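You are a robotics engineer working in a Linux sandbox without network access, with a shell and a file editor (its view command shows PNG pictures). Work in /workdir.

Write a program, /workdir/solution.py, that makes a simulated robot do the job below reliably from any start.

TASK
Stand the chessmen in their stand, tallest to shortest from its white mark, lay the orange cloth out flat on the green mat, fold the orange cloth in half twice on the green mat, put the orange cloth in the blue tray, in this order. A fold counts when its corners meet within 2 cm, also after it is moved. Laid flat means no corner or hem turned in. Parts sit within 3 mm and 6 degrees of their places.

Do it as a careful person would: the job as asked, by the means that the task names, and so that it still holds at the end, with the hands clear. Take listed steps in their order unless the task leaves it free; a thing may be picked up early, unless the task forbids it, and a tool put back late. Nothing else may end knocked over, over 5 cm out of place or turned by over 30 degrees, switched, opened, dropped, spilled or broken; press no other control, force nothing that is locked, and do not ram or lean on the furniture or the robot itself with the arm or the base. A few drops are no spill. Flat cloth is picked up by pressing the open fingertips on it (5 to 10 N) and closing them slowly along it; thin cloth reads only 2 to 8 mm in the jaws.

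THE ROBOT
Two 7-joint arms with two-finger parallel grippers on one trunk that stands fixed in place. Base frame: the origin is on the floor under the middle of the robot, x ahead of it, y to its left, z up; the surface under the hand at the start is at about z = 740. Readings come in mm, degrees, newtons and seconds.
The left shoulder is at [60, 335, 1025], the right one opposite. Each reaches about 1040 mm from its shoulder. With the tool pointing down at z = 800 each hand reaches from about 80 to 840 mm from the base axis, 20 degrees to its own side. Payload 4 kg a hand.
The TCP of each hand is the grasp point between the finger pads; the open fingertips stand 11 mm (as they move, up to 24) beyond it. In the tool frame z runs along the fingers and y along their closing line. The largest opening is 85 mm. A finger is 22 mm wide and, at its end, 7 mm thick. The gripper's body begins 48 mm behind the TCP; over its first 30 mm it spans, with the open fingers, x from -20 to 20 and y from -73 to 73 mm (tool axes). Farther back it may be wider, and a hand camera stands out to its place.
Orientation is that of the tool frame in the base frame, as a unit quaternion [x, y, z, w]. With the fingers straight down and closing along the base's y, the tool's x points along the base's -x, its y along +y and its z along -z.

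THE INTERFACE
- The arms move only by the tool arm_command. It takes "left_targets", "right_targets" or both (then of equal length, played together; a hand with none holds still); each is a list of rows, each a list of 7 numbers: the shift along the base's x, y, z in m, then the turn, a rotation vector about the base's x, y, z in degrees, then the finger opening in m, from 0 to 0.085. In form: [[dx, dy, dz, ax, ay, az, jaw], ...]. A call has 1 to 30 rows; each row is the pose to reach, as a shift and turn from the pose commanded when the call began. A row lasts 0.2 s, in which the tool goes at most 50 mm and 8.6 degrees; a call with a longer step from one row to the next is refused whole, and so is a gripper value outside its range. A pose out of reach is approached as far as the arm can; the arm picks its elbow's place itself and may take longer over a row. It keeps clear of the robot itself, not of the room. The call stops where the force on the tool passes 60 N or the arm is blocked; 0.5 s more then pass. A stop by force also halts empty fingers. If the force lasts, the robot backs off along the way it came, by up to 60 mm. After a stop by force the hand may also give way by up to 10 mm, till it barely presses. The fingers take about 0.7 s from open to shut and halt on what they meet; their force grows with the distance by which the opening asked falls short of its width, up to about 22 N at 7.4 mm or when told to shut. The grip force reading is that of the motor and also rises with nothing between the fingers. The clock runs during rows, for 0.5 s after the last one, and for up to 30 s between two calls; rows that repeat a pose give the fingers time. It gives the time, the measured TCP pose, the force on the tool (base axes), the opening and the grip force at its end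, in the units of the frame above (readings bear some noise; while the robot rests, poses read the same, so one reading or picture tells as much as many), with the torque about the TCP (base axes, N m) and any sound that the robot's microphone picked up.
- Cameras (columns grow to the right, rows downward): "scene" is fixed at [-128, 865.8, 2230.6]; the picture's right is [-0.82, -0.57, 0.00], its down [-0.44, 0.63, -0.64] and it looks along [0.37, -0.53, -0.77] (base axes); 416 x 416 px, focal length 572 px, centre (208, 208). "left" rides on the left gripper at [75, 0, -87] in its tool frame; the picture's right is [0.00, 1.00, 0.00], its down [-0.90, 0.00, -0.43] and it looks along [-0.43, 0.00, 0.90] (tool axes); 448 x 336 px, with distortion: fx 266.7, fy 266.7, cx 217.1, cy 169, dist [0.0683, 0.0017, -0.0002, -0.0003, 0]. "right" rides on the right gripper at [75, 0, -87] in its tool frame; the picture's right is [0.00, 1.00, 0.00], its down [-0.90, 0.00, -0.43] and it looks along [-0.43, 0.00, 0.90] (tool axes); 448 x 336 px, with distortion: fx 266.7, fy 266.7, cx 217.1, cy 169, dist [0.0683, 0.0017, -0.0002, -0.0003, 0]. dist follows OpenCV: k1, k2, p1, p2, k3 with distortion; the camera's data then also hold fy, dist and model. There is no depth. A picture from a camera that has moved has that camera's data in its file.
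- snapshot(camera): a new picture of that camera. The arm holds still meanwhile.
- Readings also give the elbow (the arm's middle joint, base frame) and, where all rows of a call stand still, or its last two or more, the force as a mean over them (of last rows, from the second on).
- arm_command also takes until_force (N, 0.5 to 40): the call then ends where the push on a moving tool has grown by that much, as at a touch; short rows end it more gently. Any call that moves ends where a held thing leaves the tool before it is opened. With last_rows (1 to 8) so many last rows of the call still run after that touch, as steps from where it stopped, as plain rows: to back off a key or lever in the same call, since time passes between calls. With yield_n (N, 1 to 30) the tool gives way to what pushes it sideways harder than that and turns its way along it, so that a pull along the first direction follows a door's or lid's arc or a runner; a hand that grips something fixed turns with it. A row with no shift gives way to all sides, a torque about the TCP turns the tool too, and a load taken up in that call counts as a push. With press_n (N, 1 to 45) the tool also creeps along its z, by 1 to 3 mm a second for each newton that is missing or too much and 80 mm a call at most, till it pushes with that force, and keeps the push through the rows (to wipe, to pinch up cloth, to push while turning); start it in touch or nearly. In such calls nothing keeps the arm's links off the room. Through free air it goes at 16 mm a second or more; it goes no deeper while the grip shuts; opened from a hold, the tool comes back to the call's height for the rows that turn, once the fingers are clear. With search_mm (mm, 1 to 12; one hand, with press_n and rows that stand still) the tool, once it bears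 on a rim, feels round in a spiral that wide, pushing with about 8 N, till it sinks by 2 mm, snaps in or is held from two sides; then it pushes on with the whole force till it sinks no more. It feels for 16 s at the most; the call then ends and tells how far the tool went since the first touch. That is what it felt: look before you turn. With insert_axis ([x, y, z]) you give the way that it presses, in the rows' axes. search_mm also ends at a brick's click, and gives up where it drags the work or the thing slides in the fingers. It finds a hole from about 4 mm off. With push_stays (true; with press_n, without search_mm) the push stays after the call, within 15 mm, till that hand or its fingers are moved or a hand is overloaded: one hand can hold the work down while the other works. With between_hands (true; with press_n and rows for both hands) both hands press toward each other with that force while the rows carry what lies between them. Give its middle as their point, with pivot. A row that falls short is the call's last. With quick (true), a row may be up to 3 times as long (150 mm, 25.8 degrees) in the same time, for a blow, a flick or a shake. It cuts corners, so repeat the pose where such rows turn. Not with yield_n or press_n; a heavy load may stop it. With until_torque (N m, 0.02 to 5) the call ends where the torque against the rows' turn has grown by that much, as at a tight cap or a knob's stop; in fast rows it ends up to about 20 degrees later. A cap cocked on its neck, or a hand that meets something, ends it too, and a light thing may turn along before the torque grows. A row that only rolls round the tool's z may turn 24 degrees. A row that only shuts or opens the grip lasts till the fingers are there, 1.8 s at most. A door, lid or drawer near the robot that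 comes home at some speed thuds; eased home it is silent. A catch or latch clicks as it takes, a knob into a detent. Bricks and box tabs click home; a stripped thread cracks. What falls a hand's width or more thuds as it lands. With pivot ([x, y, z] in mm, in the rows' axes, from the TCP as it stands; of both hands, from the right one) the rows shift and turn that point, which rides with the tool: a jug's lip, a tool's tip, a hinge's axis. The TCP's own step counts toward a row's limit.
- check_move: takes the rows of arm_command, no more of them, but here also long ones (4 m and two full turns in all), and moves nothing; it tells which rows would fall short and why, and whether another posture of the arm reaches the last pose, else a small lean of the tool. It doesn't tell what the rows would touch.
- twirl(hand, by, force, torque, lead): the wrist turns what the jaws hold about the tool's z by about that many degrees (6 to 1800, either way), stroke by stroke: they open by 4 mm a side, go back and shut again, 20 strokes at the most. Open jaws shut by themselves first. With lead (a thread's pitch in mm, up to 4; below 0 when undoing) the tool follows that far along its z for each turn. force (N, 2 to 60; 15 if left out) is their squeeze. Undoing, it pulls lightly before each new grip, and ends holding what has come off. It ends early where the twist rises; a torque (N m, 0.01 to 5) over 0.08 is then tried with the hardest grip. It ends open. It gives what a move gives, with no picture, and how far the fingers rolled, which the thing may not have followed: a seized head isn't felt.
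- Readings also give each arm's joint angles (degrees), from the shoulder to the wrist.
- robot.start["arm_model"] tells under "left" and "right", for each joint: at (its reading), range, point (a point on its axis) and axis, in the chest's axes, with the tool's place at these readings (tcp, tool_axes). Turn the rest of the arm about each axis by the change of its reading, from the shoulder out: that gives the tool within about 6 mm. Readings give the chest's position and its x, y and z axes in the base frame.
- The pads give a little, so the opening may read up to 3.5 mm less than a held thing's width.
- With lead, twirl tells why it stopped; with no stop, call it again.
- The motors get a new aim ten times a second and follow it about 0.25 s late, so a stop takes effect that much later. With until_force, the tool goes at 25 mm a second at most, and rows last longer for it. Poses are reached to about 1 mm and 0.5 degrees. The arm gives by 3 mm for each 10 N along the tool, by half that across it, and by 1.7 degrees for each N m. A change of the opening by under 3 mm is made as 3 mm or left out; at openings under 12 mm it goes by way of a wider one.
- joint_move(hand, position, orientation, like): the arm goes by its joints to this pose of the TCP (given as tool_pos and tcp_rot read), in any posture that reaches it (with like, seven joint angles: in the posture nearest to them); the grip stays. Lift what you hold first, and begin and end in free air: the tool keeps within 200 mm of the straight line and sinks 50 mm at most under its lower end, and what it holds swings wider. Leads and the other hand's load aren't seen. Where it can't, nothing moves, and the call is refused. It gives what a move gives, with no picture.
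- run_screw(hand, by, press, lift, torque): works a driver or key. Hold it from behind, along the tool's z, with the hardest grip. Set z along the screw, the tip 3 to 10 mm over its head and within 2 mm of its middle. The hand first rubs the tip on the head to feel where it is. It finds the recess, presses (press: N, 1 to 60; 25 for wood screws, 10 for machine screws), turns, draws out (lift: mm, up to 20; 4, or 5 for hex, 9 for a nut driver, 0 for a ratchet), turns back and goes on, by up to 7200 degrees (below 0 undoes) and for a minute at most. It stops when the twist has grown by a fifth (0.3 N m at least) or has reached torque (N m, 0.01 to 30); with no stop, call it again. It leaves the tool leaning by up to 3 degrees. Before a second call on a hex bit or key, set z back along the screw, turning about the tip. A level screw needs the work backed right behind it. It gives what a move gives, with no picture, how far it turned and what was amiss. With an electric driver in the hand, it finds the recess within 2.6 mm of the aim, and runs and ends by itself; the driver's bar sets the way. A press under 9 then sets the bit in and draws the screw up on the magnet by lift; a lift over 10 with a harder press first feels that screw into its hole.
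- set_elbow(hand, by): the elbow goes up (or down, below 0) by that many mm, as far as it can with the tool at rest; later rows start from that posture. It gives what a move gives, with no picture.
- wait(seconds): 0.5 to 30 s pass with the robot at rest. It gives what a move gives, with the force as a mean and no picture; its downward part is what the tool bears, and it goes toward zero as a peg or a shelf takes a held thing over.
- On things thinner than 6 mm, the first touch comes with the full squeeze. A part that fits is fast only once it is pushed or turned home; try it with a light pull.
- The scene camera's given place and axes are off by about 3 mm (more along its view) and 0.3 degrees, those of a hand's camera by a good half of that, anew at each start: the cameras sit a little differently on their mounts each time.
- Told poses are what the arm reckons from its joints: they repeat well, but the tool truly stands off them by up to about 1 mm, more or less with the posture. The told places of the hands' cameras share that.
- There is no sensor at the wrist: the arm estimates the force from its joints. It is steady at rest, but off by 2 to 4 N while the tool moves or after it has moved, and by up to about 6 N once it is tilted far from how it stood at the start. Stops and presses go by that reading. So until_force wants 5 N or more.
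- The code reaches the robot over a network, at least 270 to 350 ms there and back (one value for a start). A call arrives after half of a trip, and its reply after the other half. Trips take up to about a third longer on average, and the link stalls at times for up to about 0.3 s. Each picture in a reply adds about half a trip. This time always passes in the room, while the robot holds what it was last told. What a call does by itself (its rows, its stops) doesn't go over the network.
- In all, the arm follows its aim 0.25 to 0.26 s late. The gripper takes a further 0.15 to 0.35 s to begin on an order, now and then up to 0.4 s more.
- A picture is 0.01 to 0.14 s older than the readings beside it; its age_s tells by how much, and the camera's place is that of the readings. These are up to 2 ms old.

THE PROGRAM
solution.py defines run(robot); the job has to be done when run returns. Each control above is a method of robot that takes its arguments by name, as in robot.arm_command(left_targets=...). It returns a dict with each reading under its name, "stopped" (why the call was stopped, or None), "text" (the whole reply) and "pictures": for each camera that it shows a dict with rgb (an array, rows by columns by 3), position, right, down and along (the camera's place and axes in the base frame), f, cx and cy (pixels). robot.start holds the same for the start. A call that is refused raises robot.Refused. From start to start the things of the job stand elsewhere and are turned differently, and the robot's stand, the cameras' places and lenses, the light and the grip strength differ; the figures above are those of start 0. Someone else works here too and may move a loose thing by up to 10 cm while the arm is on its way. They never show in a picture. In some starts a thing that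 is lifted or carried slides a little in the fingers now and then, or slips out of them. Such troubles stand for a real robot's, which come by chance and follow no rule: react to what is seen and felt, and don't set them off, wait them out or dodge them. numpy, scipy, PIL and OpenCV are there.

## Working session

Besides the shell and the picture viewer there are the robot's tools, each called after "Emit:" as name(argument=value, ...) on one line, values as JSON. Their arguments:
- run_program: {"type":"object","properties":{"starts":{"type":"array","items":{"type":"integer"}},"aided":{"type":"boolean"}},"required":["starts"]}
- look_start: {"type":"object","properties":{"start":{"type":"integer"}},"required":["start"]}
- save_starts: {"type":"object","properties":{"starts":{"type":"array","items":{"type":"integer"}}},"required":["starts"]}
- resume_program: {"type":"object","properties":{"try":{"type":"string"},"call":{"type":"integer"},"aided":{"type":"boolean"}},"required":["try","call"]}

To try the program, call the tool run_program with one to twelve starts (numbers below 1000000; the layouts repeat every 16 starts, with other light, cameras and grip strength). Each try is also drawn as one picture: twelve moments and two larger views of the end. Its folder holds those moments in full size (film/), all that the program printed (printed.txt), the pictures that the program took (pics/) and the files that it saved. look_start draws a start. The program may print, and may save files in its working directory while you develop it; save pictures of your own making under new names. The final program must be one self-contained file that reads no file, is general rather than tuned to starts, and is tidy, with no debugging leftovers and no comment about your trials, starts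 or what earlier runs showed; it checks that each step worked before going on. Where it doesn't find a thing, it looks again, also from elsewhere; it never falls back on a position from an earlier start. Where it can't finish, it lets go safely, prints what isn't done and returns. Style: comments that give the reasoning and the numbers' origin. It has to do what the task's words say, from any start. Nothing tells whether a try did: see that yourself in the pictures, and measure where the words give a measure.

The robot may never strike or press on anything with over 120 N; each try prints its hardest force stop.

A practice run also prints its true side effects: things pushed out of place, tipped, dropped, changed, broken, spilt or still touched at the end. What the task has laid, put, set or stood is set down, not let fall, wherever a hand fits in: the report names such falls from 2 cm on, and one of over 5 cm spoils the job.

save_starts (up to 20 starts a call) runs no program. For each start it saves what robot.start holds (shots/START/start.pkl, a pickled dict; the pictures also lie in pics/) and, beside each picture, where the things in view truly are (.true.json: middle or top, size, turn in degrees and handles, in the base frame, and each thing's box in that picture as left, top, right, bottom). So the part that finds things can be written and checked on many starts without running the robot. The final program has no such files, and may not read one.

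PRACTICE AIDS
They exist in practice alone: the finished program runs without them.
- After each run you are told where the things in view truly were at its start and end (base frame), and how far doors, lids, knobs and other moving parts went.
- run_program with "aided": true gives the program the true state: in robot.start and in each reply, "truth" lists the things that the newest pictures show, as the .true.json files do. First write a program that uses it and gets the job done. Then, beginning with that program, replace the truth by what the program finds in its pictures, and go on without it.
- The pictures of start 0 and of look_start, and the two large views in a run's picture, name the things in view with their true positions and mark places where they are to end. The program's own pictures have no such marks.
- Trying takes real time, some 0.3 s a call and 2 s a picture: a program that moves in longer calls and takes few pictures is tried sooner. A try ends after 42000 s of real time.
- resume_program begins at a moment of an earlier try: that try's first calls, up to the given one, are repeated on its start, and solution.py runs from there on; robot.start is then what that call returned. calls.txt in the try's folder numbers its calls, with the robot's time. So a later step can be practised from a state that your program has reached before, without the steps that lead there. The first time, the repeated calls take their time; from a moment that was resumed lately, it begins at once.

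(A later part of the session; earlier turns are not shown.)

```bash
cd /workdir && cat dev/parts/e14lib.py; echo ------------; cat dev/parts/e14r.py
```

```text
def twiceV(f,half,jaw=46.0,wedge=8.5,lean=28.0,over=2.0,cin=3.0,end=13.0):
    work,at=f.work,f.at; w=work; mat=at.mat; way=toward(half.frame.turn); side=across(way)
    hem,crease=((half.corner(x,1).tip+half.corner(x,-1).tip)/2 for x in (-1,1))
    hem=edge_at(half,hem,way,jaw); crease=edge_at(half,crease,-way,jaw); LOG('HEM',hem,crease)
    at.go_home('right')
    up=f.plan('left',hem,-way,jaw)
    def heel_xy():
        now=at.pose('left'); return now.tips[:2]-way*11*math.cos(math.radians(norm(now.lean)))
    def gap(tag):
        pic=at.look('left'); fr=Frame(heel_xy(),heading(way)); d=np.arange(-14.0,45.0,0.25)
        pts=fr.out(np.stack([*np.meshgrid(d,(-16.0,-13.0,13.0,16.0)),np.full((4,len(d)),MAT_TOP+0.5)],-1))
        share,=pic.sample(pts,(pic.soft[...,0]+5)/(pic.soft[...,1]+5)); gaps=(share<1.3).cumprod(axis=1).sum(axis=1)*0.25-14; e=np.median(gaps)
        g,=pic.sample(pts,pic.rgb[...,1].copy()); dips=[]
        for h in (g[:2].mean(axis=0),g[2:].mean(axis=0)): dips.append(d[[i for i in range(8,len(d)-8) if h[i]==h[i-8:i+9].min() and min(h[i-8],h[i+8])-h[i]>2 and d[i]>e+2]]-e)
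        LOG('GAPS',tag,gaps,'at',fr.out((e,0.0))[0],'z',at.pose('left').tips[2],'dips',*dips); return e
    left=heel(up,way,hem-way*27.0,MAT_TOP,wedge)
    work.hover({'left':left}); work.press({'left':left},3.0); e=gap('start'); floor=at.pose('left').tips[2]
    for k in range(3):
        n=max(int((e-end)/2),1)
        at.shift({'left':[(*way*(e-end)*min(k/n,1),0,jaw) for k in range(1,n+3)]},press_n=3.0); e=gap('wedged')
        if e<16.5: break
    toe=heel_xy()+way*22.0
    way_up=[at.pose('left')]+[up.but(lean=-way*l).with_tips(toe+way*(x-11.0),floor+z) for l,x,z in ((5.0,0.7,0.8),(2.0,1.4,1.4),(0.0,2.0,1.6),(0.0,2.0,1.6),(0.0,2.0,1.6))]
    at.play({'left':way_up}); at.shift({'left':[(0,0,0,jaw)]*3},press_n=7.0); gap('stepped')
    at.shift({'left':[(0,0,0,j) for j in (38.0,28.0,14.0,0.0,0.0,0.0)]},press_n=7.0); STATE(work,'shut','left')
    at.shift({'left':[(0,0,z,0.0) for z in (3.0,3.0,6.0,6.0)]}); TT(work,'PINCHED H','left')
    now=at.pose('left'); left=now.but(lean=-way*20.0).with_tips(now.tips[:2],MAT_TOP+6.0); work.carry({'left':[left]})
    right,cost=work.plan_touch('right',crease-way*cin,way,jaw,{0:0.0},None)
    work.hover({'right':right}); at.shoot('right'); work.pinch({'right':right}); TT(work,'PINCHED C','right')
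    onward=np.clip(crease[1]+60.0,*half.frame.within(crease)[1]-half.frame.within(mat.middle)[1]+(-5.0,55.0))
    ends={h:at.pose(h).tips[:2]-side*onward-way*30.0 for h in HANDS}
    poses={'left':left.but(lean=-way*22.0),'right':right.but(lean=(0.0,0.0))}
    drape2(f,poses,ends,-side,descent=((175.0,138.0,0.0),(140.0,118.0,5.0),(100.0,90.0,20.0),(60.0,52.0,35.0),(30.0,26.0,45.0),(0.0,12.0,45.0)))
    work.go({h:[in_reach(h,at.pose(h).but(lean=p.lean,by=(0.0,120.0*SIDE[h],120.0)))] for h,p in poses.items()})
    packet=f.look_at(Frame(half.frame.out((-30.0,65.0-onward)),half.frame.turn))
    f.judge(packet,(-1,1)); packet.is_plain(f.HALF)
    if (TC(at) or [0]*5)[4]>40: raise LookAgain('bad')
    return packet
------------
def run(robot):
    at,w=setup(robot); f=Folding(w)
    half=f.look_at(Frame(at.mat.out((-40.0,-7.0)),0.0)); TT(w,'HALF','right')
    try:
        p=twiceV(f,half); packR(f,p)
    except LookAgain as why: print(why); LOG('FAILED',why)
```

```bash
cd /workdir && cat dev/parts/e11lib.py; echo ------------; cat dev/parts/dbg2.py; echo -----------; cat dev/parts/run.py dev/parts/r2.py
```

```text
def scoop2(w,holds,gather,thick,jaw0=50.0,lift=(3.0,3.0,8.0,16.0,28.0),hover=True):
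    at=w.at
    def stance(h,jaw):
        upright,edge,inward=holds[h]
        tilt=min(math.asin(thick/(jaw+7.0)),0.1)
        side=upright.lean-inward*(upright.lean@inward)
        pose=upright.but(lean=side-inward*math.degrees(tilt),jaw=jaw)
        return pose.with_tips(edge+inward*(gather-jaw/2),MAT_TOP+thick-jaw*math.sin(tilt))
    ways={h:[stance(h,jaw0)] for h in holds}
    for h,way in ways.items():
        for jaw in np.arange(jaw0-4,13.0,-4.0): way+=[way[-1].but(jaw=jaw),stance(h,jaw)]
    if hover: w.hover({h:way[0] for h,way in ways.items()})
    w.press({h:way[0] for h,way in ways.items()},10.0)
    LOG(at.play(ways,press_n=10.0))
    at.shift({h:[(0,0,0,0.0)]*3 for h in holds},press_n=10.0); STATE(w,'shut',*holds)
    at.shift({h:[(*holds[h][2]*0.6*z,z,0.0) for z in lift] for h in holds}); STATE(w,'lifted',*holds)
def drape2(f,poses,ends,way,tips={'left':1.0,'right':1.0},descent=None,top=150.0):
    work=f.work; at=f.at
    lifted={h:at.pose(h) for h in HANDS}
    work.carry({h:[in_reach(h,p.but(lean=poses[h].lean).with_tips(p.tips[:2],MAT_TOP+z)) for z in (70.0,top)] for h,p in lifted.items()},step=25.0,rest=1); TT(work,'UP','right'); at.shoot('left')
    ways={h:[in_reach(h,p.but(lean=p.lean+way*lean*tips[h],jaw=0.0).with_tips(ends[h]-way*back,MAT_TOP+height)) for back,height,lean in descent or f.DESCENT] for h,p in poses.items()}
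    work.carry({h:x[:1] for h,x in ways.items()},step=20.0,rest=3)
    work.carry({h:x[1:] for h,x in ways.items()},step=20.0,rest=1); TT(work,'DOWN','right'); at.shoot('left')
    f.withdraw(*HANDS); TT(work,'LET GO','right'); at.shoot('left')
def twiceB(f,half,gather=39.0,behind=8.0,back=25.0,tip=0.5):
    work,at=f.work,f.at; mat=at.mat; way=toward(half.frame.turn); side=across(way)
    hem,crease=((half.corner(x,1).tip+half.corner(x,-1).tip)/2 for x in (-1,1))
    at.go_home('right')
    hold=hem+side*behind
    left=f.plan('left',hold+way*15.0,-side,50.0)
    scoop2(work,{'left':(left,hold,way)},gather,1.8,lift=(3.0,3.0,6.0,6.0)); TT(work,'PINCHED H','left')
    now=at.pose('left'); left=now.but(lean=-way*back).with_tips(now.tips[:2],MAT_TOP+6.0)
    work.carry({'left':[left]})
    right=f.plan('right',crease-way*f.CREASE_IN,way,work.PINCH_JAW)
    work.hover({'right':right}); work.pinch({'right':right}); TT(work,'PINCHED C','right')
    onward=np.clip(crease[1]+60.0,*half.frame.within(crease)[1]-half.frame.within(mat.middle)[1]+(20.0,55.0))
    poses={'left':left,'right':right}
    drape2(f,poses,{h:p.tips[:2]-side*onward for h,p in poses.items()},-side,{'left':tip,'right':1.0})
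    work.go({h:[in_reach(h,at.pose(h).but(lean=p.lean,by=(0.0,120.0*SIDE[h],120.0)))] for h,p in poses.items()})
    packet=f.look_at(Frame(half.frame.out((0.0,65.0-onward)),half.frame.turn))
    f.judge(packet,(-1,1)); packet.is_plain(f.HALF)
    return packet
def pack2h(f,packet,gather=39.0,inset=20.0,lean=10.0):
    work,at=f.work,f.at; tray=f.find_tray(); LOG('tray',tray.middle,tray.turn)
    way=toward(packet.frame.turn); side=across(way)
    edges={'left':packet.corner(-1,-1).tip+way*inset,'right':packet.corner(1,-1).tip-way*inset}
    holds={}
    for h,out in zip(HANDS,(-way,way)):
        rel=packet.frame.within(packet.cloth.points)-packet.frame.within(edges[h])
        edges[h]=edges[h]+side*(np.percentile(rel[abs(rel[:,0])<11,1],0.5)-2.0)
        pose,cost=work.plan_touch(h,edges[h]+side*15,out,50.0,{0:0.0},holds['left'][0] if holds else at.home('right'),out*lean)
        LOG(h,edges[h],cost,pose.lean,pose.yaw); holds[h]=(pose,edges[h],side)
    at.go_home(*HANDS)
    work.go({h:[in_reach(h,p[0].but(by=(0.0,150.0*SIDE[h],170.0)))] for h,p in holds.items()})
    scoop2(work,holds,gather,3.5); TT(work,'PINCHED3','right'); at.shoot('left')
    span=norm(at.pose('left').tips[:2]-at.pose('right').tips[:2]); turn=tray.turn-packet.frame.turn
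    u=toward(tray.turn); v=across(u)
    poses={h:holds[h][0].but(yaw=holds[h][0].yaw+turn,lean=-u*(22.0 if h=='left' else 0.0)) for h in HANDS}
    ends={h:tray.out((-SIDE[h]*span/2,52.0)) for h in HANDS}
    drape2(f,poses,ends,v,descent=((190,135,0),(150,118,5),(110,95,20),(70,60,35),(35,30,45),(0,14,45)),top=160.0)
    work.go({h:[in_reach(h,at.pose(h).but(lean=p.lean,by=(0.0,100.0 if h=='left' else 0.0,120.0)))] for h,p in poses.items()})
    p=f.look_at(tray); f.judge(p,(-1,-1)); inside=tray.within(p.cloth.points)
    LOG('IN TRAY',inside.min(axis=0),inside.max(axis=0),p.frame.turn-tray.turn); p.is_plain(f.HALF)
def heel(pose,way,xy,z,lean):
    """the pose leaned back against way, with the pads' rear lower edge at xy"""
    p=pose.but(lean=-way*lean)
    return p.with_tips(xy+way*11.0*math.cos(math.radians(lean)),z)
def edge_at(half,xy,way,jaw):
    rel=Frame(xy,heading(way)).within(half.cloth.points); band=abs(abs(rel[:,1])-jaw/2-3)<6
    return xy+way*(np.percentile(rel[band,0],0.3)-2.0)
def twiceW(f,half,jaw=33.0,wedge=22.0,lean0=25.0,over=2.0,start=14.0,end=3.0,force=3.0,shift=0.0,out=0.0):
    work,at=f.work,f.at; mat=at.mat; way=toward(half.frame.turn); side=across(way)
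    hem,crease=((half.corner(x,1).tip+half.corner(x,-1).tip)/2+side*shift for x in (-1,1))
    hem=edge_at(half,hem,way,jaw); crease=edge_at(half,crease,-way,jaw); LOG('HEM',hem,crease)
    at.go_home('right')
    up=f.plan('left',hem,-way,jaw)
    left=heel(up,way,hem-way*start,MAT_TOP,wedge)
    work.hover({'left':left}); work.press({'left':left},force)
    def gap():
        pic=at.look('left'); now=at.pose('left'); fr=Frame(now.tips[:2]-way*11*math.cos(math.radians(norm(now.lean))),heading(way))
        d=np.arange(-10.0,40.0,0.25)
        pts=fr.out(np.stack([*np.meshgrid(d,(-9.0,-5.0,5.0,9.0)),np.full((4,len(d)),MAT_TOP+0.5)],-1))
        share,=pic.sample(pts,orange(pic.rgb)); gaps=(share<0.5).cumprod(axis=1).sum(axis=1)*0.25-10
        g,=pic.sample(pts,pic.rgb[...,1].copy()); g=g.mean(axis=0); k=[i for i in range(6,len(d)-6) if g[i]==g[i-6:i+7].min() and min(g[i-6],g[i+6])-g[i]>2 and d[i]>np.median(gaps)+1]
        e=np.median(gaps); LOG('GAPS',gaps,'hem at',fr.out((e,0.0)),'tips z',now.tips[2],'dips',d[k]); return e
    e=gap(); n=max(int((e-end)/2),1)
    at.shift({'left':[(*way*(e-end)*min(k/n,1),0,jaw) for k in range(1,n+3)]},press_n=force); STATE(work,'wedged','left'); e=gap()
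    at.shift({'left':[(0,0,2.5,jaw)]*2+[(*way*(e+over-1.0)*k,2.5,jaw) for k in (0.33,0.67,1,1)]+[(*way*(e+over-1.0),0.0,jaw)]*2})
    at.shift({'left':[(0,0,0,jaw)]*3},press_n=10.0); STATE(work,'rolled','left'); gap()
    right,cost=work.plan_touch('right',crease-way*6.0,way,jaw,{0:0.0},None,way*out); LOG('right',cost)
    work.hover({'right':right}); work.press({'right':right},10.0)
    at.shift({h:[(0,0,0,j) for j in (jaw,28.0,22.0,14.0,0.0,0.0,0.0)] for h in HANDS},press_n=10.0); STATE(work,'shut',*HANDS)
    at.shift({h:[(0,0,z,0.0) for z in (3.0,3.0,8.0,16.0,28.0)] for h in HANDS}); TT(work,'PINCHED','left'); at.shoot('right')
    onward=np.clip(crease[1]+60.0,*half.frame.within(crease)[1]-half.frame.within(mat.middle)[1]+(-5.0,55.0))
    ends={h:at.pose(h).tips[:2]-side*onward-way*30.0 for h in HANDS}
    poses={'left':left,'right':right.but(lean=(0.0,0.0))}
    drape2(f,poses,ends,-side,descent=((175.0,138.0,0.0),(140.0,118.0,5.0),(100.0,90.0,20.0),(60.0,52.0,35.0),(30.0,26.0,45.0),(0.0,12.0,45.0)))
    work.go({h:[in_reach(h,at.pose(h).but(lean=p.lean,by=(0.0,120.0*SIDE[h],120.0)))] for h,p in poses.items()})
    packet=f.look_at(Frame(half.frame.out((-30.0,65.0-onward)),half.frame.turn))
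    f.judge(packet,(-1,1)); packet.is_plain(f.HALF)
    if (TC(at) or [0]*5)[4]>40: raise LookAgain('bad')
    return packet
def packR(f,packet,inset=18.0,lean=10.0,jaw=38.0,tip=45.0,deep=13.0,end=58.0):
    work,at=f.work,f.at; tray=f.find_tray(); LOG('tray',tray.middle,tray.turn)
    way=toward(packet.frame.turn); side=across(way)
    rel=packet.frame.within(packet.cloth.points); near=rel[rel[:,1]<rel[:,1].min()+35]
    xs={'left':np.percentile(near[:,0],2)+inset-4,'right':np.percentile(near[:,0],98)-inset+4}
    poses={}
    for h,out in zip(HANDS,(-way,way)):
        edge=packet.frame.out((xs[h],np.percentile(rel[abs(rel[:,0]-xs[h])<11,1],1.0)-2.0))
        up=f.plan(h,edge,out,jaw,at.home(OTHER[h]))
        for t in np.arange(tip,15,-1.0):
            poses[h]=up.but(lean=out*lean-side*t).with_tips(edge+side*(jaw/2*math.cos(math.radians(t))-10.0),MAT_TOP+7.0*math.sin(math.radians(t))+0.3)
            if strain(h,poses[h])<-3: break
        LOG(h,edge,t)
    at.go_home(*HANDS)
    work.go({h:[in_reach(h,p.but(lean=(p.lean[0],0.0),by=(0.0,150.0*SIDE[h],170.0)))] for h,p in poses.items()})
    work.hover(poses); work.go({h:[p.but(by=UP*10),p] for h,p in poses.items()},step=15.0,rest=2); TT(work,'BEFORE','right'); at.shoot('left')
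    work.go({h:[p.but(by=(*side*(10.0+deep),0.0))] for h,p in poses.items()},step=4.0,rest=2); TT(work,'UNDER','right'); at.shoot('left')
    at.shift({h:[(0,0,0,j) for j in (26.0,14.0,0.0,0.0,0.0)] for h in HANDS}); STATE(work,'shut',*HANDS); TT(work,'PINCHED3','right'); at.shoot('left')
    span=norm(at.pose('left').tips[:2]-at.pose('right').tips[:2]); turn=tray.turn-packet.frame.turn
    u=toward(tray.turn); v=across(u)
    tow2(f,poses,packet.frame.turn,tray)
    p=f.look_at(tray); f.judge(p,(-1,1)); inside=tray.within(p.cloth.points)
    LOG('IN TRAY',inside.min(axis=0),inside.max(axis=0),p.frame.turn-tray.turn); p.is_plain(f.HALF)
def tow2(f,poses,turn0,tray,high=80.0,end=-62.0,tip=20.0):
    work,at=f.work,f.at
    L,R=(at.pose(h).tips[:2] for h in HANDS); mid=(L+R)/2; span=norm(L-R)
    def st(xy,z,turn,l):
        u=toward(turn); v=across(u)
        return {h:in_reach(h,poses[h].but(yaw=poses[h].yaw+turn-turn0,lean=-u*(22.0 if h=='left' else 0.0)-v*l,jaw=0.0).with_tips(xy-SIDE[h]*u*span/2,MAT_TOP+z)) for h in HANDS}
    def go(sts,**k): work.carry({h:[s[h] for s in sts] for h in HANDS},**k)
    v0=across(toward(turn0))
    go([st(mid+v0*8,45,turn0,25),st(mid+v0*15,high,turn0,15),st(tray.out((0,110)),high,tray.turn,10)],step=15.0); TT(work,'STAGE3','right'); at.shoot('left')
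    go([st(tray.out((0,y)),z,tray.turn,tip) for y,z in ((40,high),(0,high-12),(end+30,42),(end,14))],step=12.0,rest=1); TT(work,'DOWN3','right'); at.shoot('left')
    LOG('leans',at.pose('left').lean,at.pose('right').lean)
    v=across(toward(tray.turn))
    at.shift({h:[(0,0,0,24.0)]*3+[(*v*-d,z,24.0) for d,z in ((3,8),(8,20),(12,40),(12,70))] for h in HANDS}); TT(work,'LET GO3','right'); at.shoot('left')
    work.go({h:[in_reach(h,at.pose(h).but(by=(0.0,100.0 if h=='left' else 0.0,120.0)))] for h in HANDS})
------------

import re,pickle
np.set_printoptions(precision=1,suppress=True,linewidth=250)
LOGF=open('log.txt','w')
def fmt(v):
    if isinstance(v,(float,np.floating)): return '%.2f'%v
    if isinstance(v,(list,tuple)): return '['+' '.join(fmt(x) for x in v)+']'
    return re.sub(r'\s+',' ',str(v)).replace('[ ','[')
def LOG(*a): print(*[fmt(x) for x in a],file=LOGF,flush=True)
def NOTES(r):
    for l in r['text'].split('\n'):
        if not l.startswith(('left_','right_','chest','clock','taken')) and 'joints allow' not in l and 'as much as was asked' not in l: LOG('    >',l[:200])
def TRUE(a,tag,name,*v):
    r=a.read; h='left'
    t=[(np.array(x['centre']),x['tilt'] if 'brass' in x['name'] else x['yaw']) for x in r.get('truth',[]) if ('brass' in x['name'] and name in x['name']) or 'stand' in x['name']]
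    LOG(tag,name,'t%.0f'%r['clock'],np.array(r[h+'_tool_pos']),'w%s'%r[h+'_width'],*v,'|',t)
    NOTES(r)
def TCLOTH(a):
    t=[x for x in a.read.get('truth',[]) if 'cloth' in x['name']]
    return t[0] if t else None
def STATE(w,tag,*hands):
    r=w.at.read; c=TCLOTH(w.at)
    LOG('  ',tag,'t%.0f'%r['clock'],*[x for h in hands for x in (h[0],np.array(r[h+'_tool_pos']).round().astype(int),'y%.0f l%.0f'%(w.at.pose(h).yaw,norm(w.at.pose(h).lean)),'F',np.array(r[h+'_wrist_force']),'w%s'%r[h+'_width'])])
    NOTES(r)
NMAP=[0]
def MAP(w,m,tag,pictures=None):
    c=TCLOTH(w.at); cs=m.corners(); NMAP[0]+=1
    a=np.ascontiguousarray(m.rgb.copy())
    px=lambda p:tuple(int(round(v)) for v in (np.array(p[:2])-m.grid.low)[::-1])
    for k in cs:
        if k.score>0.3:
            for h in k.hems: cv2.line(a,px(k.tip),px(k.tip+h*22),(0,255,0) if k.free else (0,255,255),1)
            cv2.putText(a,'%.2f'%k.score,px(k.tip+[-4,4]),0,0.45,(255,255,255),1)
    T=np.array(c['own_corners']) if c else None
    for t in (T if c else []): cv2.circle(a,px(t),4,(255,0,255),1)
    cv2.putText(a,'%d %s t%.0f o%.2f'%(NMAP[0],tag,w.at.read['clock'],m.openness),(3,a.shape[0]-6),0,0.5,(255,255,0),1)
    cv2.imwrite('map_%03d_%s.jpg'%(NMAP[0],tag),np.clip(a,0,255).astype(np.uint8)[...,::-1],[1,90])
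    if pictures: pickle.dump(dict(pics=[dict(p.__dict__,rgb=np.float16(p.rgb),soft=None,brass=None,free=np.uint8(p.free)) for p in pictures],low=m.grid.low,shape=m.cloth.shape,truth=c,mat=w.at.mat.middle),open('map_%03d_%s.pkl'%(NMAP[0],tag),'wb'))
    LOG('MAP',NMAP[0],tag,'t%.0f'%w.at.read['clock'],'open',m.openness,[(k.tip.round().astype(int),k.score,'F' if k.free else '', ('e%.0f'%np.linalg.norm(T[:,:2]-k.tip,axis=1).min()) if c else '') for k in cs[:5]],'|',c and (T.round().astype(int),c['top_z'],c['lies_open']))
def TC(a,ref=None):
    c=TCLOTH(a)
    if not c: return None
    T=np.array(c['own_corners']); D=np.linalg.norm(T[:,None,:2]-T[None,:,:2],axis=-1)
    return (T.round().astype(int),"top",c["top_z"],"max",D.max(),"pairs",np.sort(D,1)[:,1].max())+(((T-T[np.argmin(T[:,2])]).round().astype(int),) if D.max()<60 else ())
def setup(robot):
    at=Station(robot); at.gains={h:np.array([1.15,1.2,1.25]) for h in HANDS}
    at.shoot('scene'); T=at.read['truth']
    get=lambda n,k:[t for t in T if n in t['name'] and k in t]
    mat=get('green mat','top')[0]['top'][:2]
    at.mat=Frame(mat,0.0); at.leaflet=Frame((mat[0]+178,mat[1]+300),0.0)
    pts=[leaflet_points(at.leaflet)]
    for t in get('stand','centre'):
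        pts.append(Frame(t['centre'][:2],t['yaw']).out(np.moveaxis(np.mgrid[-130:131:10,-26:27:13,760:761],0,-1).reshape(-1,3)))
    for t in get('brass','centre'):
        pts.append(np.array([[t['centre'][0]+a,t['centre'][1]+b,z] for a in(-10,10) for b in(-10,10) for z in np.arange(760,2*t['centre'][2]-752,10)]))
    w=ClothWork(at,np.concatenate([p for p in pts if len(p)]))
    tr=get('tray','centre'); w.tray=Frame(tr[0]['centre'][:2],wrap(tr[0]['yaw'],90.0)) if tr else Frame((mat[0]-60,mat[1]-340),0.0)
    LOG('setup',mat,w.tray.middle,w.tray.turn,len(w.fixed))
    at.go_home('left')
    at.move('right',in_reach('right',Pose((mat[0]-80,mat[1]-120,1040),0,jaw=at.jaw['right'])))
    at.gains={h:white_balance([at.shoot('right')]) for h in HANDS}
    return at,w
def TT(w,tag,hand=None):
    at=w.at; hand=hand or min(HANDS,key=lambda h:at.pose(h).p[2])
    at.shoot(hand); c=TCLOTH(at)
    if c is None: at.shoot('scene')
    LOG(tag,'c%d'%CALLS(at),at.width('left'),at.width('right'),TC(at))
def CALLS(at): return round(at.read['clock'])
-----------
def run(robot):
    at=Station(robot)
    at.get_bearings()
    chess=Chess(at)
    try: chess.run(); print('chess',at.read['clock'])
    except GiveUp as e: print(e)
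    w=ClothWork(at,chess.obstacles())
    class Stop(Exception): pass
    old=w.scan
    def scan(*a):
        m=old(*a)
        if at.read['clock']>LIMIT: raise Stop
        return m
    w.scan=scan
    f=Folding(w)
    try:
        for _ in range(4):
            flat=Spreading(w).run(); print('flat',at.read['clock']); LOG('FLAT')
            try:
                f.pack(f.twice(f.once(flat))); print('DONE',at.read['clock']); break
            except LookAgain as why:
                print(why,at.read['clock']); LOG('FOLD FAILED',why); w.put_down()
                if ONCE: break
    except Stop: print('time')
    at.go_home(*HANDS)
LIMIT,ONCE=1700,False
def run(robot):
    at,w=setup(robot); f=Folding(w)
    flat=Outline(w.scan_mat())
    try: f.pack(f.twice(f.once(flat))); print('DONE')
    except LookAgain as why: print(why); LOG('FAILED',why)
```

```bash
cd /workdir && cat dev/parts/10_motion.py dev/parts/20_camera.py dev/parts/25_room.py
```

```text
import math

import cv2
import numpy as np
from scipy import ndimage, optimize
from scipy.spatial.transform import Rotation

HANDS = ("left", "right")
SIDE = {"left": 1, "right": -1}             # sign of y on a hand's own side
OTHER = {"left": "right", "right": "left"}

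# ---- The robot, from its description (mm, degrees, newtons)
SHOULDER = {"left": np.array([60.0, 335.0, 1025.0]), "right": np.array([60.0, -335.0, 1025.0])}
UPPER_ARM, FOREARM, WRIST_TO_TCP = 420.0, 315.0, 310.0      # lengths in the arm model
NEAREST, REACH = 258.0, 726.0               # shoulder to wrist, a little short of the elbow's two ends
CAMERA_AT = np.array([75.0, 0.0, -87.0])    # a hand's camera in its tool frame
CAMERA_AXES = np.array([[0.0, 1.0, 0.0], [-0.903, 0.0, -0.43], [-0.43, 0.0, 0.903]]).T    # its right, down, along
DOWN = np.diag([-1.0, 1.0, -1.0])           # fingers down, camera toward the robot: yaw 0
OPEN = 85.0
TABLE = 740.0
WORK_AREA = ((200.0, -640.0), (960.0, 620.0))               # what the hands reach of the table


class GiveUp(Exception):
    """A step can't be finished; the text says what isn't done."""


def unit(v):
    v = np.asarray(v, float)
    return v / max(np.linalg.norm(v), 1e-9)


def norm(v):
    return float(np.linalg.norm(v))


def heading(v):
    return math.degrees(math.atan2(v[1], v[0]))


def toward(degrees):
    return np.array([math.cos(math.radians(degrees)), math.sin(math.radians(degrees))])


def across(v):
    """v turned a quarter to the left."""
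    return np.array([-v[1], v[0]])


def wrap(degrees, period=360.0):
    return (degrees + period / 2) % period - period / 2


def tip_length(jaw):
    """How far the fingertips stand beyond the TCP: they swing on an arc from 11 mm (open) to 24."""
    return 24.0 - 60.0 + math.sqrt(60.0 ** 2 - (jaw / 2 - 5.0) ** 2)


class Pose:
    """A hand's place, yaw (not wrapped), lean (the way the wrist leans, in degrees) and opening."""

    def __init__(self, p, yaw, lean=(0.0, 0.0), jaw=OPEN):
        self.p, self.yaw = np.array(p, float), float(yaw)
        self.lean, self.jaw = np.array(lean, float), float(jaw)

    def but(self, p=None, yaw=None, lean=None, jaw=None, by=(0.0, 0.0, 0.0)):
        return Pose((self.p if p is None else np.array(p, float)) + by, self.yaw if yaw is None else yaw,
                    self.lean if lean is None else lean, self.jaw if jaw is None else jaw)

    @property
    def axes(self):
        tip = Rotation.from_rotvec([-self.lean[1], self.lean[0], 0.0], degrees=True)
        return (tip * Rotation.from_euler("z", self.yaw, degrees=True)).as_matrix() @ DOWN

    @property
    def wrist(self):
        return self.p - self.axes[:, 2] * WRIST_TO_TCP

    @property
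    def tips(self):
        """The point between the fingertips, at the height of their lowest edge (a finger is 22 mm wide)."""
        axes = self.axes
        drop = 11.0 * abs(axes[2, 0]) + self.jaw / 2 * abs(axes[2, 1])
        return self.p + axes[:, 2] * tip_length(self.jaw) - [0.0, 0.0, drop]

    def with_tips(self, xy, z):
        return self.but(by=np.array([xy[0], xy[1], z]) - self.tips)


def yaw_range(hand, xy):
    """The last joint is at its end when the camera points back along the forearm: keep 12 degrees off that.
    The elbow stands outward, which turns the forearm inward by 10 degrees or more."""
    forearm = heading(np.asarray(xy[:2]) - SHOULDER[hand][:2]) - 10.0 * SIDE[hand]
    return (forearm + 12.0, forearm + 320.0) if hand == "left" else (forearm - 320.0, forearm - 12.0)


def yaws_closing_along(hand, xy, line):
    """The one or two yaws within the last joint's range at which the fingers close along that line."""
    low, high = yaw_range(hand, xy)
    first = low + (heading(line) - 90.0 - low) % 180.0
    return [yaw for yaw in (first, first + 180.0) if yaw <= high]


def strain(hand, pose):
    """Above 0 where a pose is out of reach (mm), or bends the wrist too far back (5 to the degree)."""
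    arm = pose.wrist - SHOULDER[hand]
    length = norm(arm)
    cosine = (length ** 2 + FOREARM ** 2 - UPPER_ARM ** 2) / (2 * length * FOREARM)
    # The forearm lies below the line to the wrist by up to that angle; by half of it with the elbow outward.
    rise = math.asin(arm[2] / length) - 0.5 * math.acos(np.clip(cosine, -1.0, 1.0))
    forearm = np.append(unit(arm[:2]) * math.cos(rise), math.sin(rise))
    bend = math.degrees(math.acos(np.clip(forearm @ pose.axes[:, 2], -1.0, 1.0)))
    return max(length - REACH, NEAREST - length, 5.0 * (bend - 110.0))


def in_reach(hand, pose, level_jaws=False, most=60):
    """The pose, leaned toward the shoulder (or away, if too near) as the reach needs; the fingertips keep their place.
    With level_jaws it leans only about the closing line, so that both fingers still touch a top."""
    way = unit((SHOULDER[hand] - pose.p)[:2]) * (1.0 if norm(pose.wrist - SHOULDER[hand]) > NEAREST else -1.0)
    if level_jaws:
        side = toward(pose.yaw)
        way = side if side @ way > 0 else -side
    tips, tried = pose.tips, []
    for angle in range(0, most + 1):
        leaned = pose.but(lean=pose.lean + way * angle).with_tips(tips[:2], tips[2])
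        if strain(hand, leaned) <= 0:
            return leaned
        tried.append(leaned)
    return min(tried, key=lambda leaned: strain(hand, leaned))


class Arms:
    """Moves the hands along waypoints and keeps the newest readings."""

    def __init__(self, robot):
        self.robot = robot
        self.read = dict(robot.start)
        self.jaw = {hand: OPEN if self.width(hand) > 80 else self.width(hand) for hand in HANDS}

    def note(self, reply):
        self.read.update(reply)
        return reply["stopped"]

    def width(self, hand):
        return self.read[hand + "_width"]

    def force(self, hand):
        return np.array(self.read[hand + "_wrist_force"])

    def pose(self, hand):
        axes = Rotation.from_quat(self.read[hand + "_tcp_rot"]).as_matrix()
        up = -axes[:, 2]
        lean = unit(up[:2]) * math.degrees(math.acos(np.clip(up[2], -1.0, 1.0)))
        level = Pose((0, 0, 0), 0.0, lean).axes.T @ axes
        yaw = -heading(level[:2, 0])
        # The last joint reads 180 where the camera points back along the forearm: that unwraps the yaw.
        forearm = heading(np.array(self.read[hand + "_tool_pos"]) - self.read[hand + "_elbow"])
        rough = forearm + SIDE[hand] * (180.0 - self.read[hand + "_joint angles"][6])
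        return Pose(self.read[hand + "_tool_pos"], rough + wrap(yaw - rough), lean, self.jaw[hand])

    def spaced(self, ways, step, turn):
        """{hand: [poses]} from where the hands are through those waypoints, at most step mm and turn degrees apart."""
        poses = {hand: [self.pose(hand)] for hand in ways}
        for goals in zip(*ways.values()):
            pairs = [(poses[hand][-1], goal) for hand, goal in zip(ways, goals)]
            count = max(math.ceil(max(norm(b.p - a.p) / step, 1e-6,
                                      math.hypot(b.yaw - a.yaw, norm(b.lean - a.lean)) / turn)) for a, b in pairs)
            for hand, (a, b) in zip(ways, pairs):
                poses[hand] += [Pose(a.p + (b.p - a.p) * f, a.yaw + (b.yaw - a.yaw) * f,
                                     a.lean + (b.lean - a.lean) * f, b.jaw) for f in np.arange(1, count + 1) / count]
        return poses

    def follow(self, ways, step=45.0, rest=0, **options):
        """Plays {hand: [waypoints]} together, and rests for some rows. Gives why it was stopped, or None."""
        poses = self.spaced({hand: way + way[-1:] * rest for hand, way in ways.items()}, step, 7.5)
        # 22 rows turn by less than half a turn, so that a row's rotation vector is never ambiguous.
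        for first in range(1, len(next(iter(poses.values()))), 22):
            # A hand that has fallen short in the call before gets extra rows.
            stopped = self.play(self.spaced({hand: way[first:first + 22] for hand, way in poses.items()}, 49.0, 8.0),
                                **options)
            if stopped:
                return stopped
        return None

    def play(self, ways, **options):
        """One call, a row to each pose after the first, which stands for the pose that is commanded now."""
        return self.command({hand: [[*pose.p - way[0].p,
                                     *Rotation.from_matrix(pose.axes @ way[0].axes.T).as_rotvec(degrees=True), pose.jaw]
                                    for pose in way[1:]] for hand, way in ways.items()}, **options)

    def move(self, hand, *way, **options):
        return self.follow({hand: list(way)}, **options)

    def shift(self, steps, **options):
        """Plain rows {hand: [(dx, dy, dz, opening)]} in mm from the commanded pose, which keeps a push up."""
        return self.command({hand: [[x, y, z, 0.0, 0.0, 0.0, jaw] for x, y, z, jaw in way]
                             for hand, way in steps.items()}, **options)

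    def command(self, rows, **options):
        """Sends {hand: rows in mm and degrees}. A refusal counts as a stop."""
        targets = {hand + "_targets": (np.array(way) / (1000, 1000, 1000, 1, 1, 1, 1000)).tolist()
                   for hand, way in rows.items()}
        try:
            reply = self.robot.arm_command(**targets, **options)
        except self.robot.Refused as error:
            LOG("REFUSED", error)
            return str(error)
        self.jaw.update({hand: way[-1][-1] for hand, way in rows.items()})
        return self.note(reply)


# ---- Pictures

class Picture:
    """A hand camera's picture, white balanced, with the geometry that links its pixels to the base frame."""

    def __init__(self, shot, jaw, gains=(1.0, 1.0, 1.0)):
        self.rgb = np.asarray(shot["rgb"], np.float32) * np.float32(gains)
        self.position = np.array(shot["position"], float)
        self.axes = np.array([shot["right"], shot["down"], shot["along"]], float).T
        self.focus = np.array([shot["f"], shot.get("fy", shot["f"])], float)
        self.centre = np.array([shot["cx"], shot["cy"]], float)
        self.dist = np.array(shot.get("dist", np.zeros(5)), float)
        self.free = self.past_fingers(jaw)
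        self.soft = cv2.GaussianBlur(self.rgb, (0, 0), 0.7)        # takes the grain out of colour ratios
        glare = ramp((self.soft / np.float32(gains))[..., :2].min(axis=-1), 228, 245)
        self.brass = np.maximum(brass(self.soft), glare)            # only brass mirrors the lamp so brightly

    def past_fingers(self, jaw):
        """1 where the gripper doesn't hide the view. The outline is the finger's, its links' and the body's."""
        free = np.ones(self.rgb.shape[:2], np.uint8)
        tip, half = tip_length(jaw), jaw / 2
        for side in (-1, 1):
            finger = [(13, half - 2, tip + 3), (13, half + 11, tip + 3), (13, half - 2, tip - 40),
                      (15, half + 24, tip - 36)]
            links = [(15, half - 2, tip - 34), (21, half + 28, tip - 28), (21, 12, -55), (21, 75, -46), (21, 75, -55)]
            for part in (finger, links):
                points = np.array([(sign * x, side * y, z) for x, y, z in part for sign in (-1, 1)])
                outline = self.project((points - CAMERA_AT) @ CAMERA_AXES)
                cv2.fillConvexPoly(free, cv2.convexHull(np.round(outline).astype(np.int32)), 0)
        free[[0, -1], :], free[:, [0, -1]] = 0, 0
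        return free.astype(np.float32)

    def project(self, local):
        depth = np.maximum(local[..., 2], 1e-3)
        x, y = np.clip(local[..., 0] / depth, -2.0, 2.0), np.clip(local[..., 1] / depth, -2.0, 2.0)
        k1, k2, p1, p2, k3 = self.dist
        r2 = np.minimum(x * x + y * y, 1.5)         # the lens model holds only as far as the picture goes
        radial = 1.0 + r2 * (k1 + r2 * (k2 + r2 * k3))
        bent = np.stack([x * radial + 2 * p1 * x * y + p2 * (r2 + 2 * x * x),
                         y * radial + 2 * p2 * x * y + p1 * (r2 + 2 * y * y)], axis=-1)
        return np.where(local[..., 2:] > 1.0, bent * self.focus + self.centre, -1e4)

    def pixels(self, points):
        """Columns and rows of points (..., 3); far off the picture for those behind the camera."""
        return self.project((np.asarray(points, float) - self.position) @ self.axes)

    def rays(self, pixels):
        lens = np.array([[self.focus[0], 0, self.centre[0]], [0, self.focus[1], self.centre[1]], [0, 0, 1]])
        flat = cv2.undistortPoints(np.asarray(pixels, float).reshape(-1, 1, 2), lens, self.dist).reshape(-1, 2)
        return (np.column_stack([flat, np.ones(len(flat))]) @ self.axes.T).reshape(np.shape(pixels)[:-1] + (3,))

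    def sample(self, points, *images):
        """Images of this picture's size, read at points (rows, columns, 3); 0 off the picture."""
        at = self.pixels(points).astype(np.float32)
        return [cv2.remap(np.asarray(image, np.float32), at, None, cv2.INTER_LINEAR) for image in images]


def white_balance(shots):
    """Gains that turn the bare table, the commonest near-grey in wide views, to a grey of 130."""
    colours = np.concatenate([cv2.blur(np.asarray(shot["rgb"], np.float32), (5, 5))[:190:3, ::3].reshape(-1, 3)
                              for shot in shots]) + 1.0
    # The gripper and the floor are dark, and no colour cast is as green as the mat.
    colours = colours[(colours.min(axis=1) > 45) & (colours[:, 1] < 1.14 * colours[:, [0, 2]].max(axis=1))]
    tint = np.log(colours[:, [0, 2]] / colours[:, [1]])
    counts, reds, blues = np.histogram2d(*tint.T, bins=40, range=[[-0.4, 0.4]] * 2)
    red, blue = np.unravel_index(np.argmax(ndimage.gaussian_filter(counts, 1.0)), counts.shape)
    grey = np.abs(tint - [reds[red] + 0.01, blues[blue] + 0.01]).max(axis=1) < 0.05
    return 130.0 / np.median(colours[grey], axis=0)


def ramp(value, low, high):
    return np.clip((value - low) / (high - low), 0.0, 1.0)


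# How much a white balanced colour is that of a thing, from 0 to 1. Each ramp lies midway between the thing's
# own ratio and its neighbours'; the 12 added below keeps the grain of dark places out.

def brass(rgb):
    r, g, b = np.moveaxis(rgb, -1, 0)
    return ramp((np.minimum(r, g) - b) / (np.maximum(r, g) + 12), 0.13, 0.33)


def walnut(rgb):
    r, g, b = np.moveaxis(rgb, -1, 0)
    return ramp((r - g) / (r + 12), 0.04, 0.14) * (1 - ramp(r, 125, 160)) * (1 - ramp((g - b) / (r + 12), 0.22, 0.32))


def green(rgb):
    r, g, b = np.moveaxis(rgb, -1, 0)
    return ramp((g - np.maximum(r, b)) / (g + 12), 0.08, 0.2) * (1 - ramp(r, 90, 110))


def blue(rgb):
    r, g, b = np.moveaxis(rgb, -1, 0)
    return ramp((b - np.maximum(r, g)) / (b + 12), 0.12, 0.26)


def orange(rgb):
    r, g, b = np.moveaxis(rgb, -1, 0)
    return ramp((r - g) / (r + 12), 0.27, 0.4) * ramp((r - b) / (r + 12), 0.45, 0.6)


class Grid:
    """A map of the table seen from above; its rows go along x and its columns along y."""

    def __init__(self, low, high, step):
        self.low, self.step = np.array(low, float), float(step)
        self.xy = np.moveaxis(np.mgrid[low[0]:high[0]:step, low[1]:high[1]:step], 0, -1).astype(float)

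    def at(self, z):
        return np.concatenate([self.xy, np.full(self.xy.shape[:2] + (1,), float(z))], axis=-1)

    def place(self, cells):
        return self.low + np.asarray(cells, float) * self.step

    def mean(self, pictures, colour, z):
        """That colour's share at the height z, over the pictures that see each place."""
        total, seen = 0.0, 1e-3
        for picture in pictures:
            share, free = picture.sample(self.at(z), colour(picture.soft), picture.free)
            total, seen = total + share * free, seen + free
        return np.float32(total / seen)


def climb(score, start, steps, halvings=3):
    """The values near start with the best score, and that score: steps along each, halved when none helps."""
    best, steps = np.array(start, float), np.array(steps, float)
    top = score(best)
    for _ in range(halvings + 1):
        for _ in range(12):
            tried = [best + sign * step for step in np.diag(steps) for sign in (-1, 1)]
            scores = [score(values) for values in tried]
            if max(scores) <= top:
                break
            best, top = tried[int(np.argmax(scores))], max(scores)
        steps /= 2
    return best, top


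class Frame:
    """A middle and a turn on the table."""

    def __init__(self, middle, turn):
        self.middle, self.turn = np.array(middle, float), float(turn)

    def out(self, local):
        """From the frame's axes to the base frame; a height stays as it is."""
        local, u = np.asarray(local, float), toward(self.turn)
        xy = self.middle + local[..., :1] * u + local[..., 1:2] * across(u)
        return np.concatenate([xy, local[..., 2:]], axis=-1)

    def within(self, xy):
        u = toward(self.turn)
        return (np.asarray(xy, float)[..., :2] - self.middle) @ np.array([u, across(u)]).T


def find_rectangle(share, grid, size, turns):
    """Where a map best shows a rectangle of that size with nothing alike around it, and how well (up to 1)."""
    half = math.ceil((norm(size) / 2 + 30) / grid.step)
    offsets = np.moveaxis(np.mgrid[-half:half + 1, -half:half + 1], 0, -1) * grid.step
    best = (None, -1.0)
    for turn in turns:
        beyond = (np.abs(Frame((0, 0), turn).within(offsets)) - np.array(size) / 2).max(axis=-1)
        inner, outer = 1 - ramp(beyond, -4, 1), ramp(beyond, -1, 4) * (beyond < 16)
        match = cv2.filter2D(share, -1, np.float32(inner / inner.sum() - outer / outer.sum()),
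                             borderType=cv2.BORDER_CONSTANT)
        cell = np.unravel_index(np.argmax(match), match.shape)
        if match[cell] > best[1]:
            best = (Frame(grid.place(cell), turn), float(match[cell]))
    return best


# ---- What else is on the table

MAT_SIZE, MAT_TOP = 356.0, TABLE + 4.0
LEAFLET_WIDTH, LEAFLET_HEIGHT, LEAFLET_SLOPE = 420.0, 265.0, 70.0


def paper(rgb):
    r, g, b = np.moveaxis(rgb, -1, 0)
    return ramp((r - b) / (r + 12), 0.025, 0.055) * ramp(b, 100, 120)       # cream: warmer than the table


def find_flat(pictures, colour, z, size):
    """The frame of a square thing of that colour and size, its first axis within 45 degrees of x; or None."""
    grid = Grid(*WORK_AREA, 6.0)
    rough, match = find_rectangle(grid.mean(pictures, colour, z), grid, (size, size), np.arange(-45.0, 45.0, 3.0))
    if match < 0.45:
        return None
    ways = np.repeat([toward(angle) for angle in (0, 90, 180, 270)], 20, axis=0)
    edges = ways * size / 2 + ways[:, ::-1] * np.tile(np.linspace(-0.42, 0.42, 20), 4)[:, None] * size
    sides = np.array([np.column_stack([edges + ways * gap, np.full(len(edges), z)]) for gap in (-3.0, 3.0)])
    shares = [colour(picture.soft) for picture in pictures]

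    def contrast(values):
        read = [p.sample(Frame(values[:2], values[2]).out(sides), share, p.free) for p, share in zip(pictures, shares)]
        return sum(((share[0] - share[1]) * free.min(axis=0)).sum() for share, free in read)

    found, _ = climb(contrast, (*rough.middle, rough.turn), (4.0, 4.0, 1.6))
    return Frame(found[:2], found[2])


def largest(mask):
    labels, count = ndimage.label(mask)
    return labels == 1 + np.argmax(np.bincount(labels.ravel(), minlength=2)[1:])


def find_leaflet(pictures):
    """The middle of the leaflet's foot, with the first axis pointing away from the robot; or None.
    The foot is a line as long as the leaflet is wide, with paper behind it and none in front."""
    grid = Grid(*WORK_AREA, 4.0)
    sheet, best = grid.mean(pictures, paper, TABLE), (None, 0.15)
    offsets = np.moveaxis(np.mgrid[-56:57, -56:57], 0, -1) * grid.step
    for turn in range(-30, 31, 2):
        ahead, along = np.moveaxis(Frame((0, 0), turn).within(offsets), -1, 0)
        behind, before = [(np.abs(ahead - middle) <= half) & (np.abs(along) < LEAFLET_WIDTH / 2)
                          for middle, half in ((10, 5), (-22, 25))]
        match = cv2.filter2D(sheet, -1, np.float32(behind / behind.sum() - before / before.sum()),
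                             borderType=cv2.BORDER_CONSTANT)
        cell = np.unravel_index(np.argmax(match), match.shape)
        if match[cell] > best[1]:
            best = (Frame(grid.place(cell), turn), match[cell])
    return best[0]


def leaflet_points(leaflet):
    if leaflet is None:
        return np.zeros((0, 3))
    rise, along = np.meshgrid(np.arange(0.0, LEAFLET_HEIGHT + 1, 13.0), np.linspace(-0.52, 0.52, 30) * LEAFLET_WIDTH)
    return leaflet.out(np.stack([rise / math.tan(math.radians(LEAFLET_SLOPE)), along, TABLE + rise], -1).reshape(-1, 3))


def clearance(pose, points):
    """The least gap between the hand and those points; below 0 where it would meet them."""
    if not len(points):
        return math.inf
    x, y, z = ((points - pose.p) @ pose.axes).T
    back, half = tip_length(pose.jaw) - z, pose.jaw / 2
    # Half widths of the fingers, their links, the gripper's body and the wrist, going back from the fingertips.
    steps = (0.0, 25.0, 45.0, 60.0, 100.0, 130.0)
    gripper = np.array([np.abs(x) - np.interp(back, steps, (11, 11, 20, 20, 38, 50)),
                        np.abs(y) - np.interp(back, steps, (half + 8, half + 14, half + 32, half + 45, 73, 50)), -back])
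    camera = np.array([np.abs(x - 60.0) - 40.0, np.abs(y) - 35.0, np.abs(z + 100.0) - 30.0])
    return min(float((np.linalg.norm(np.maximum(box, 0.0), axis=0) + np.minimum(box.max(axis=0), 0.0)).min())
               for box in (gripper, camera))
```

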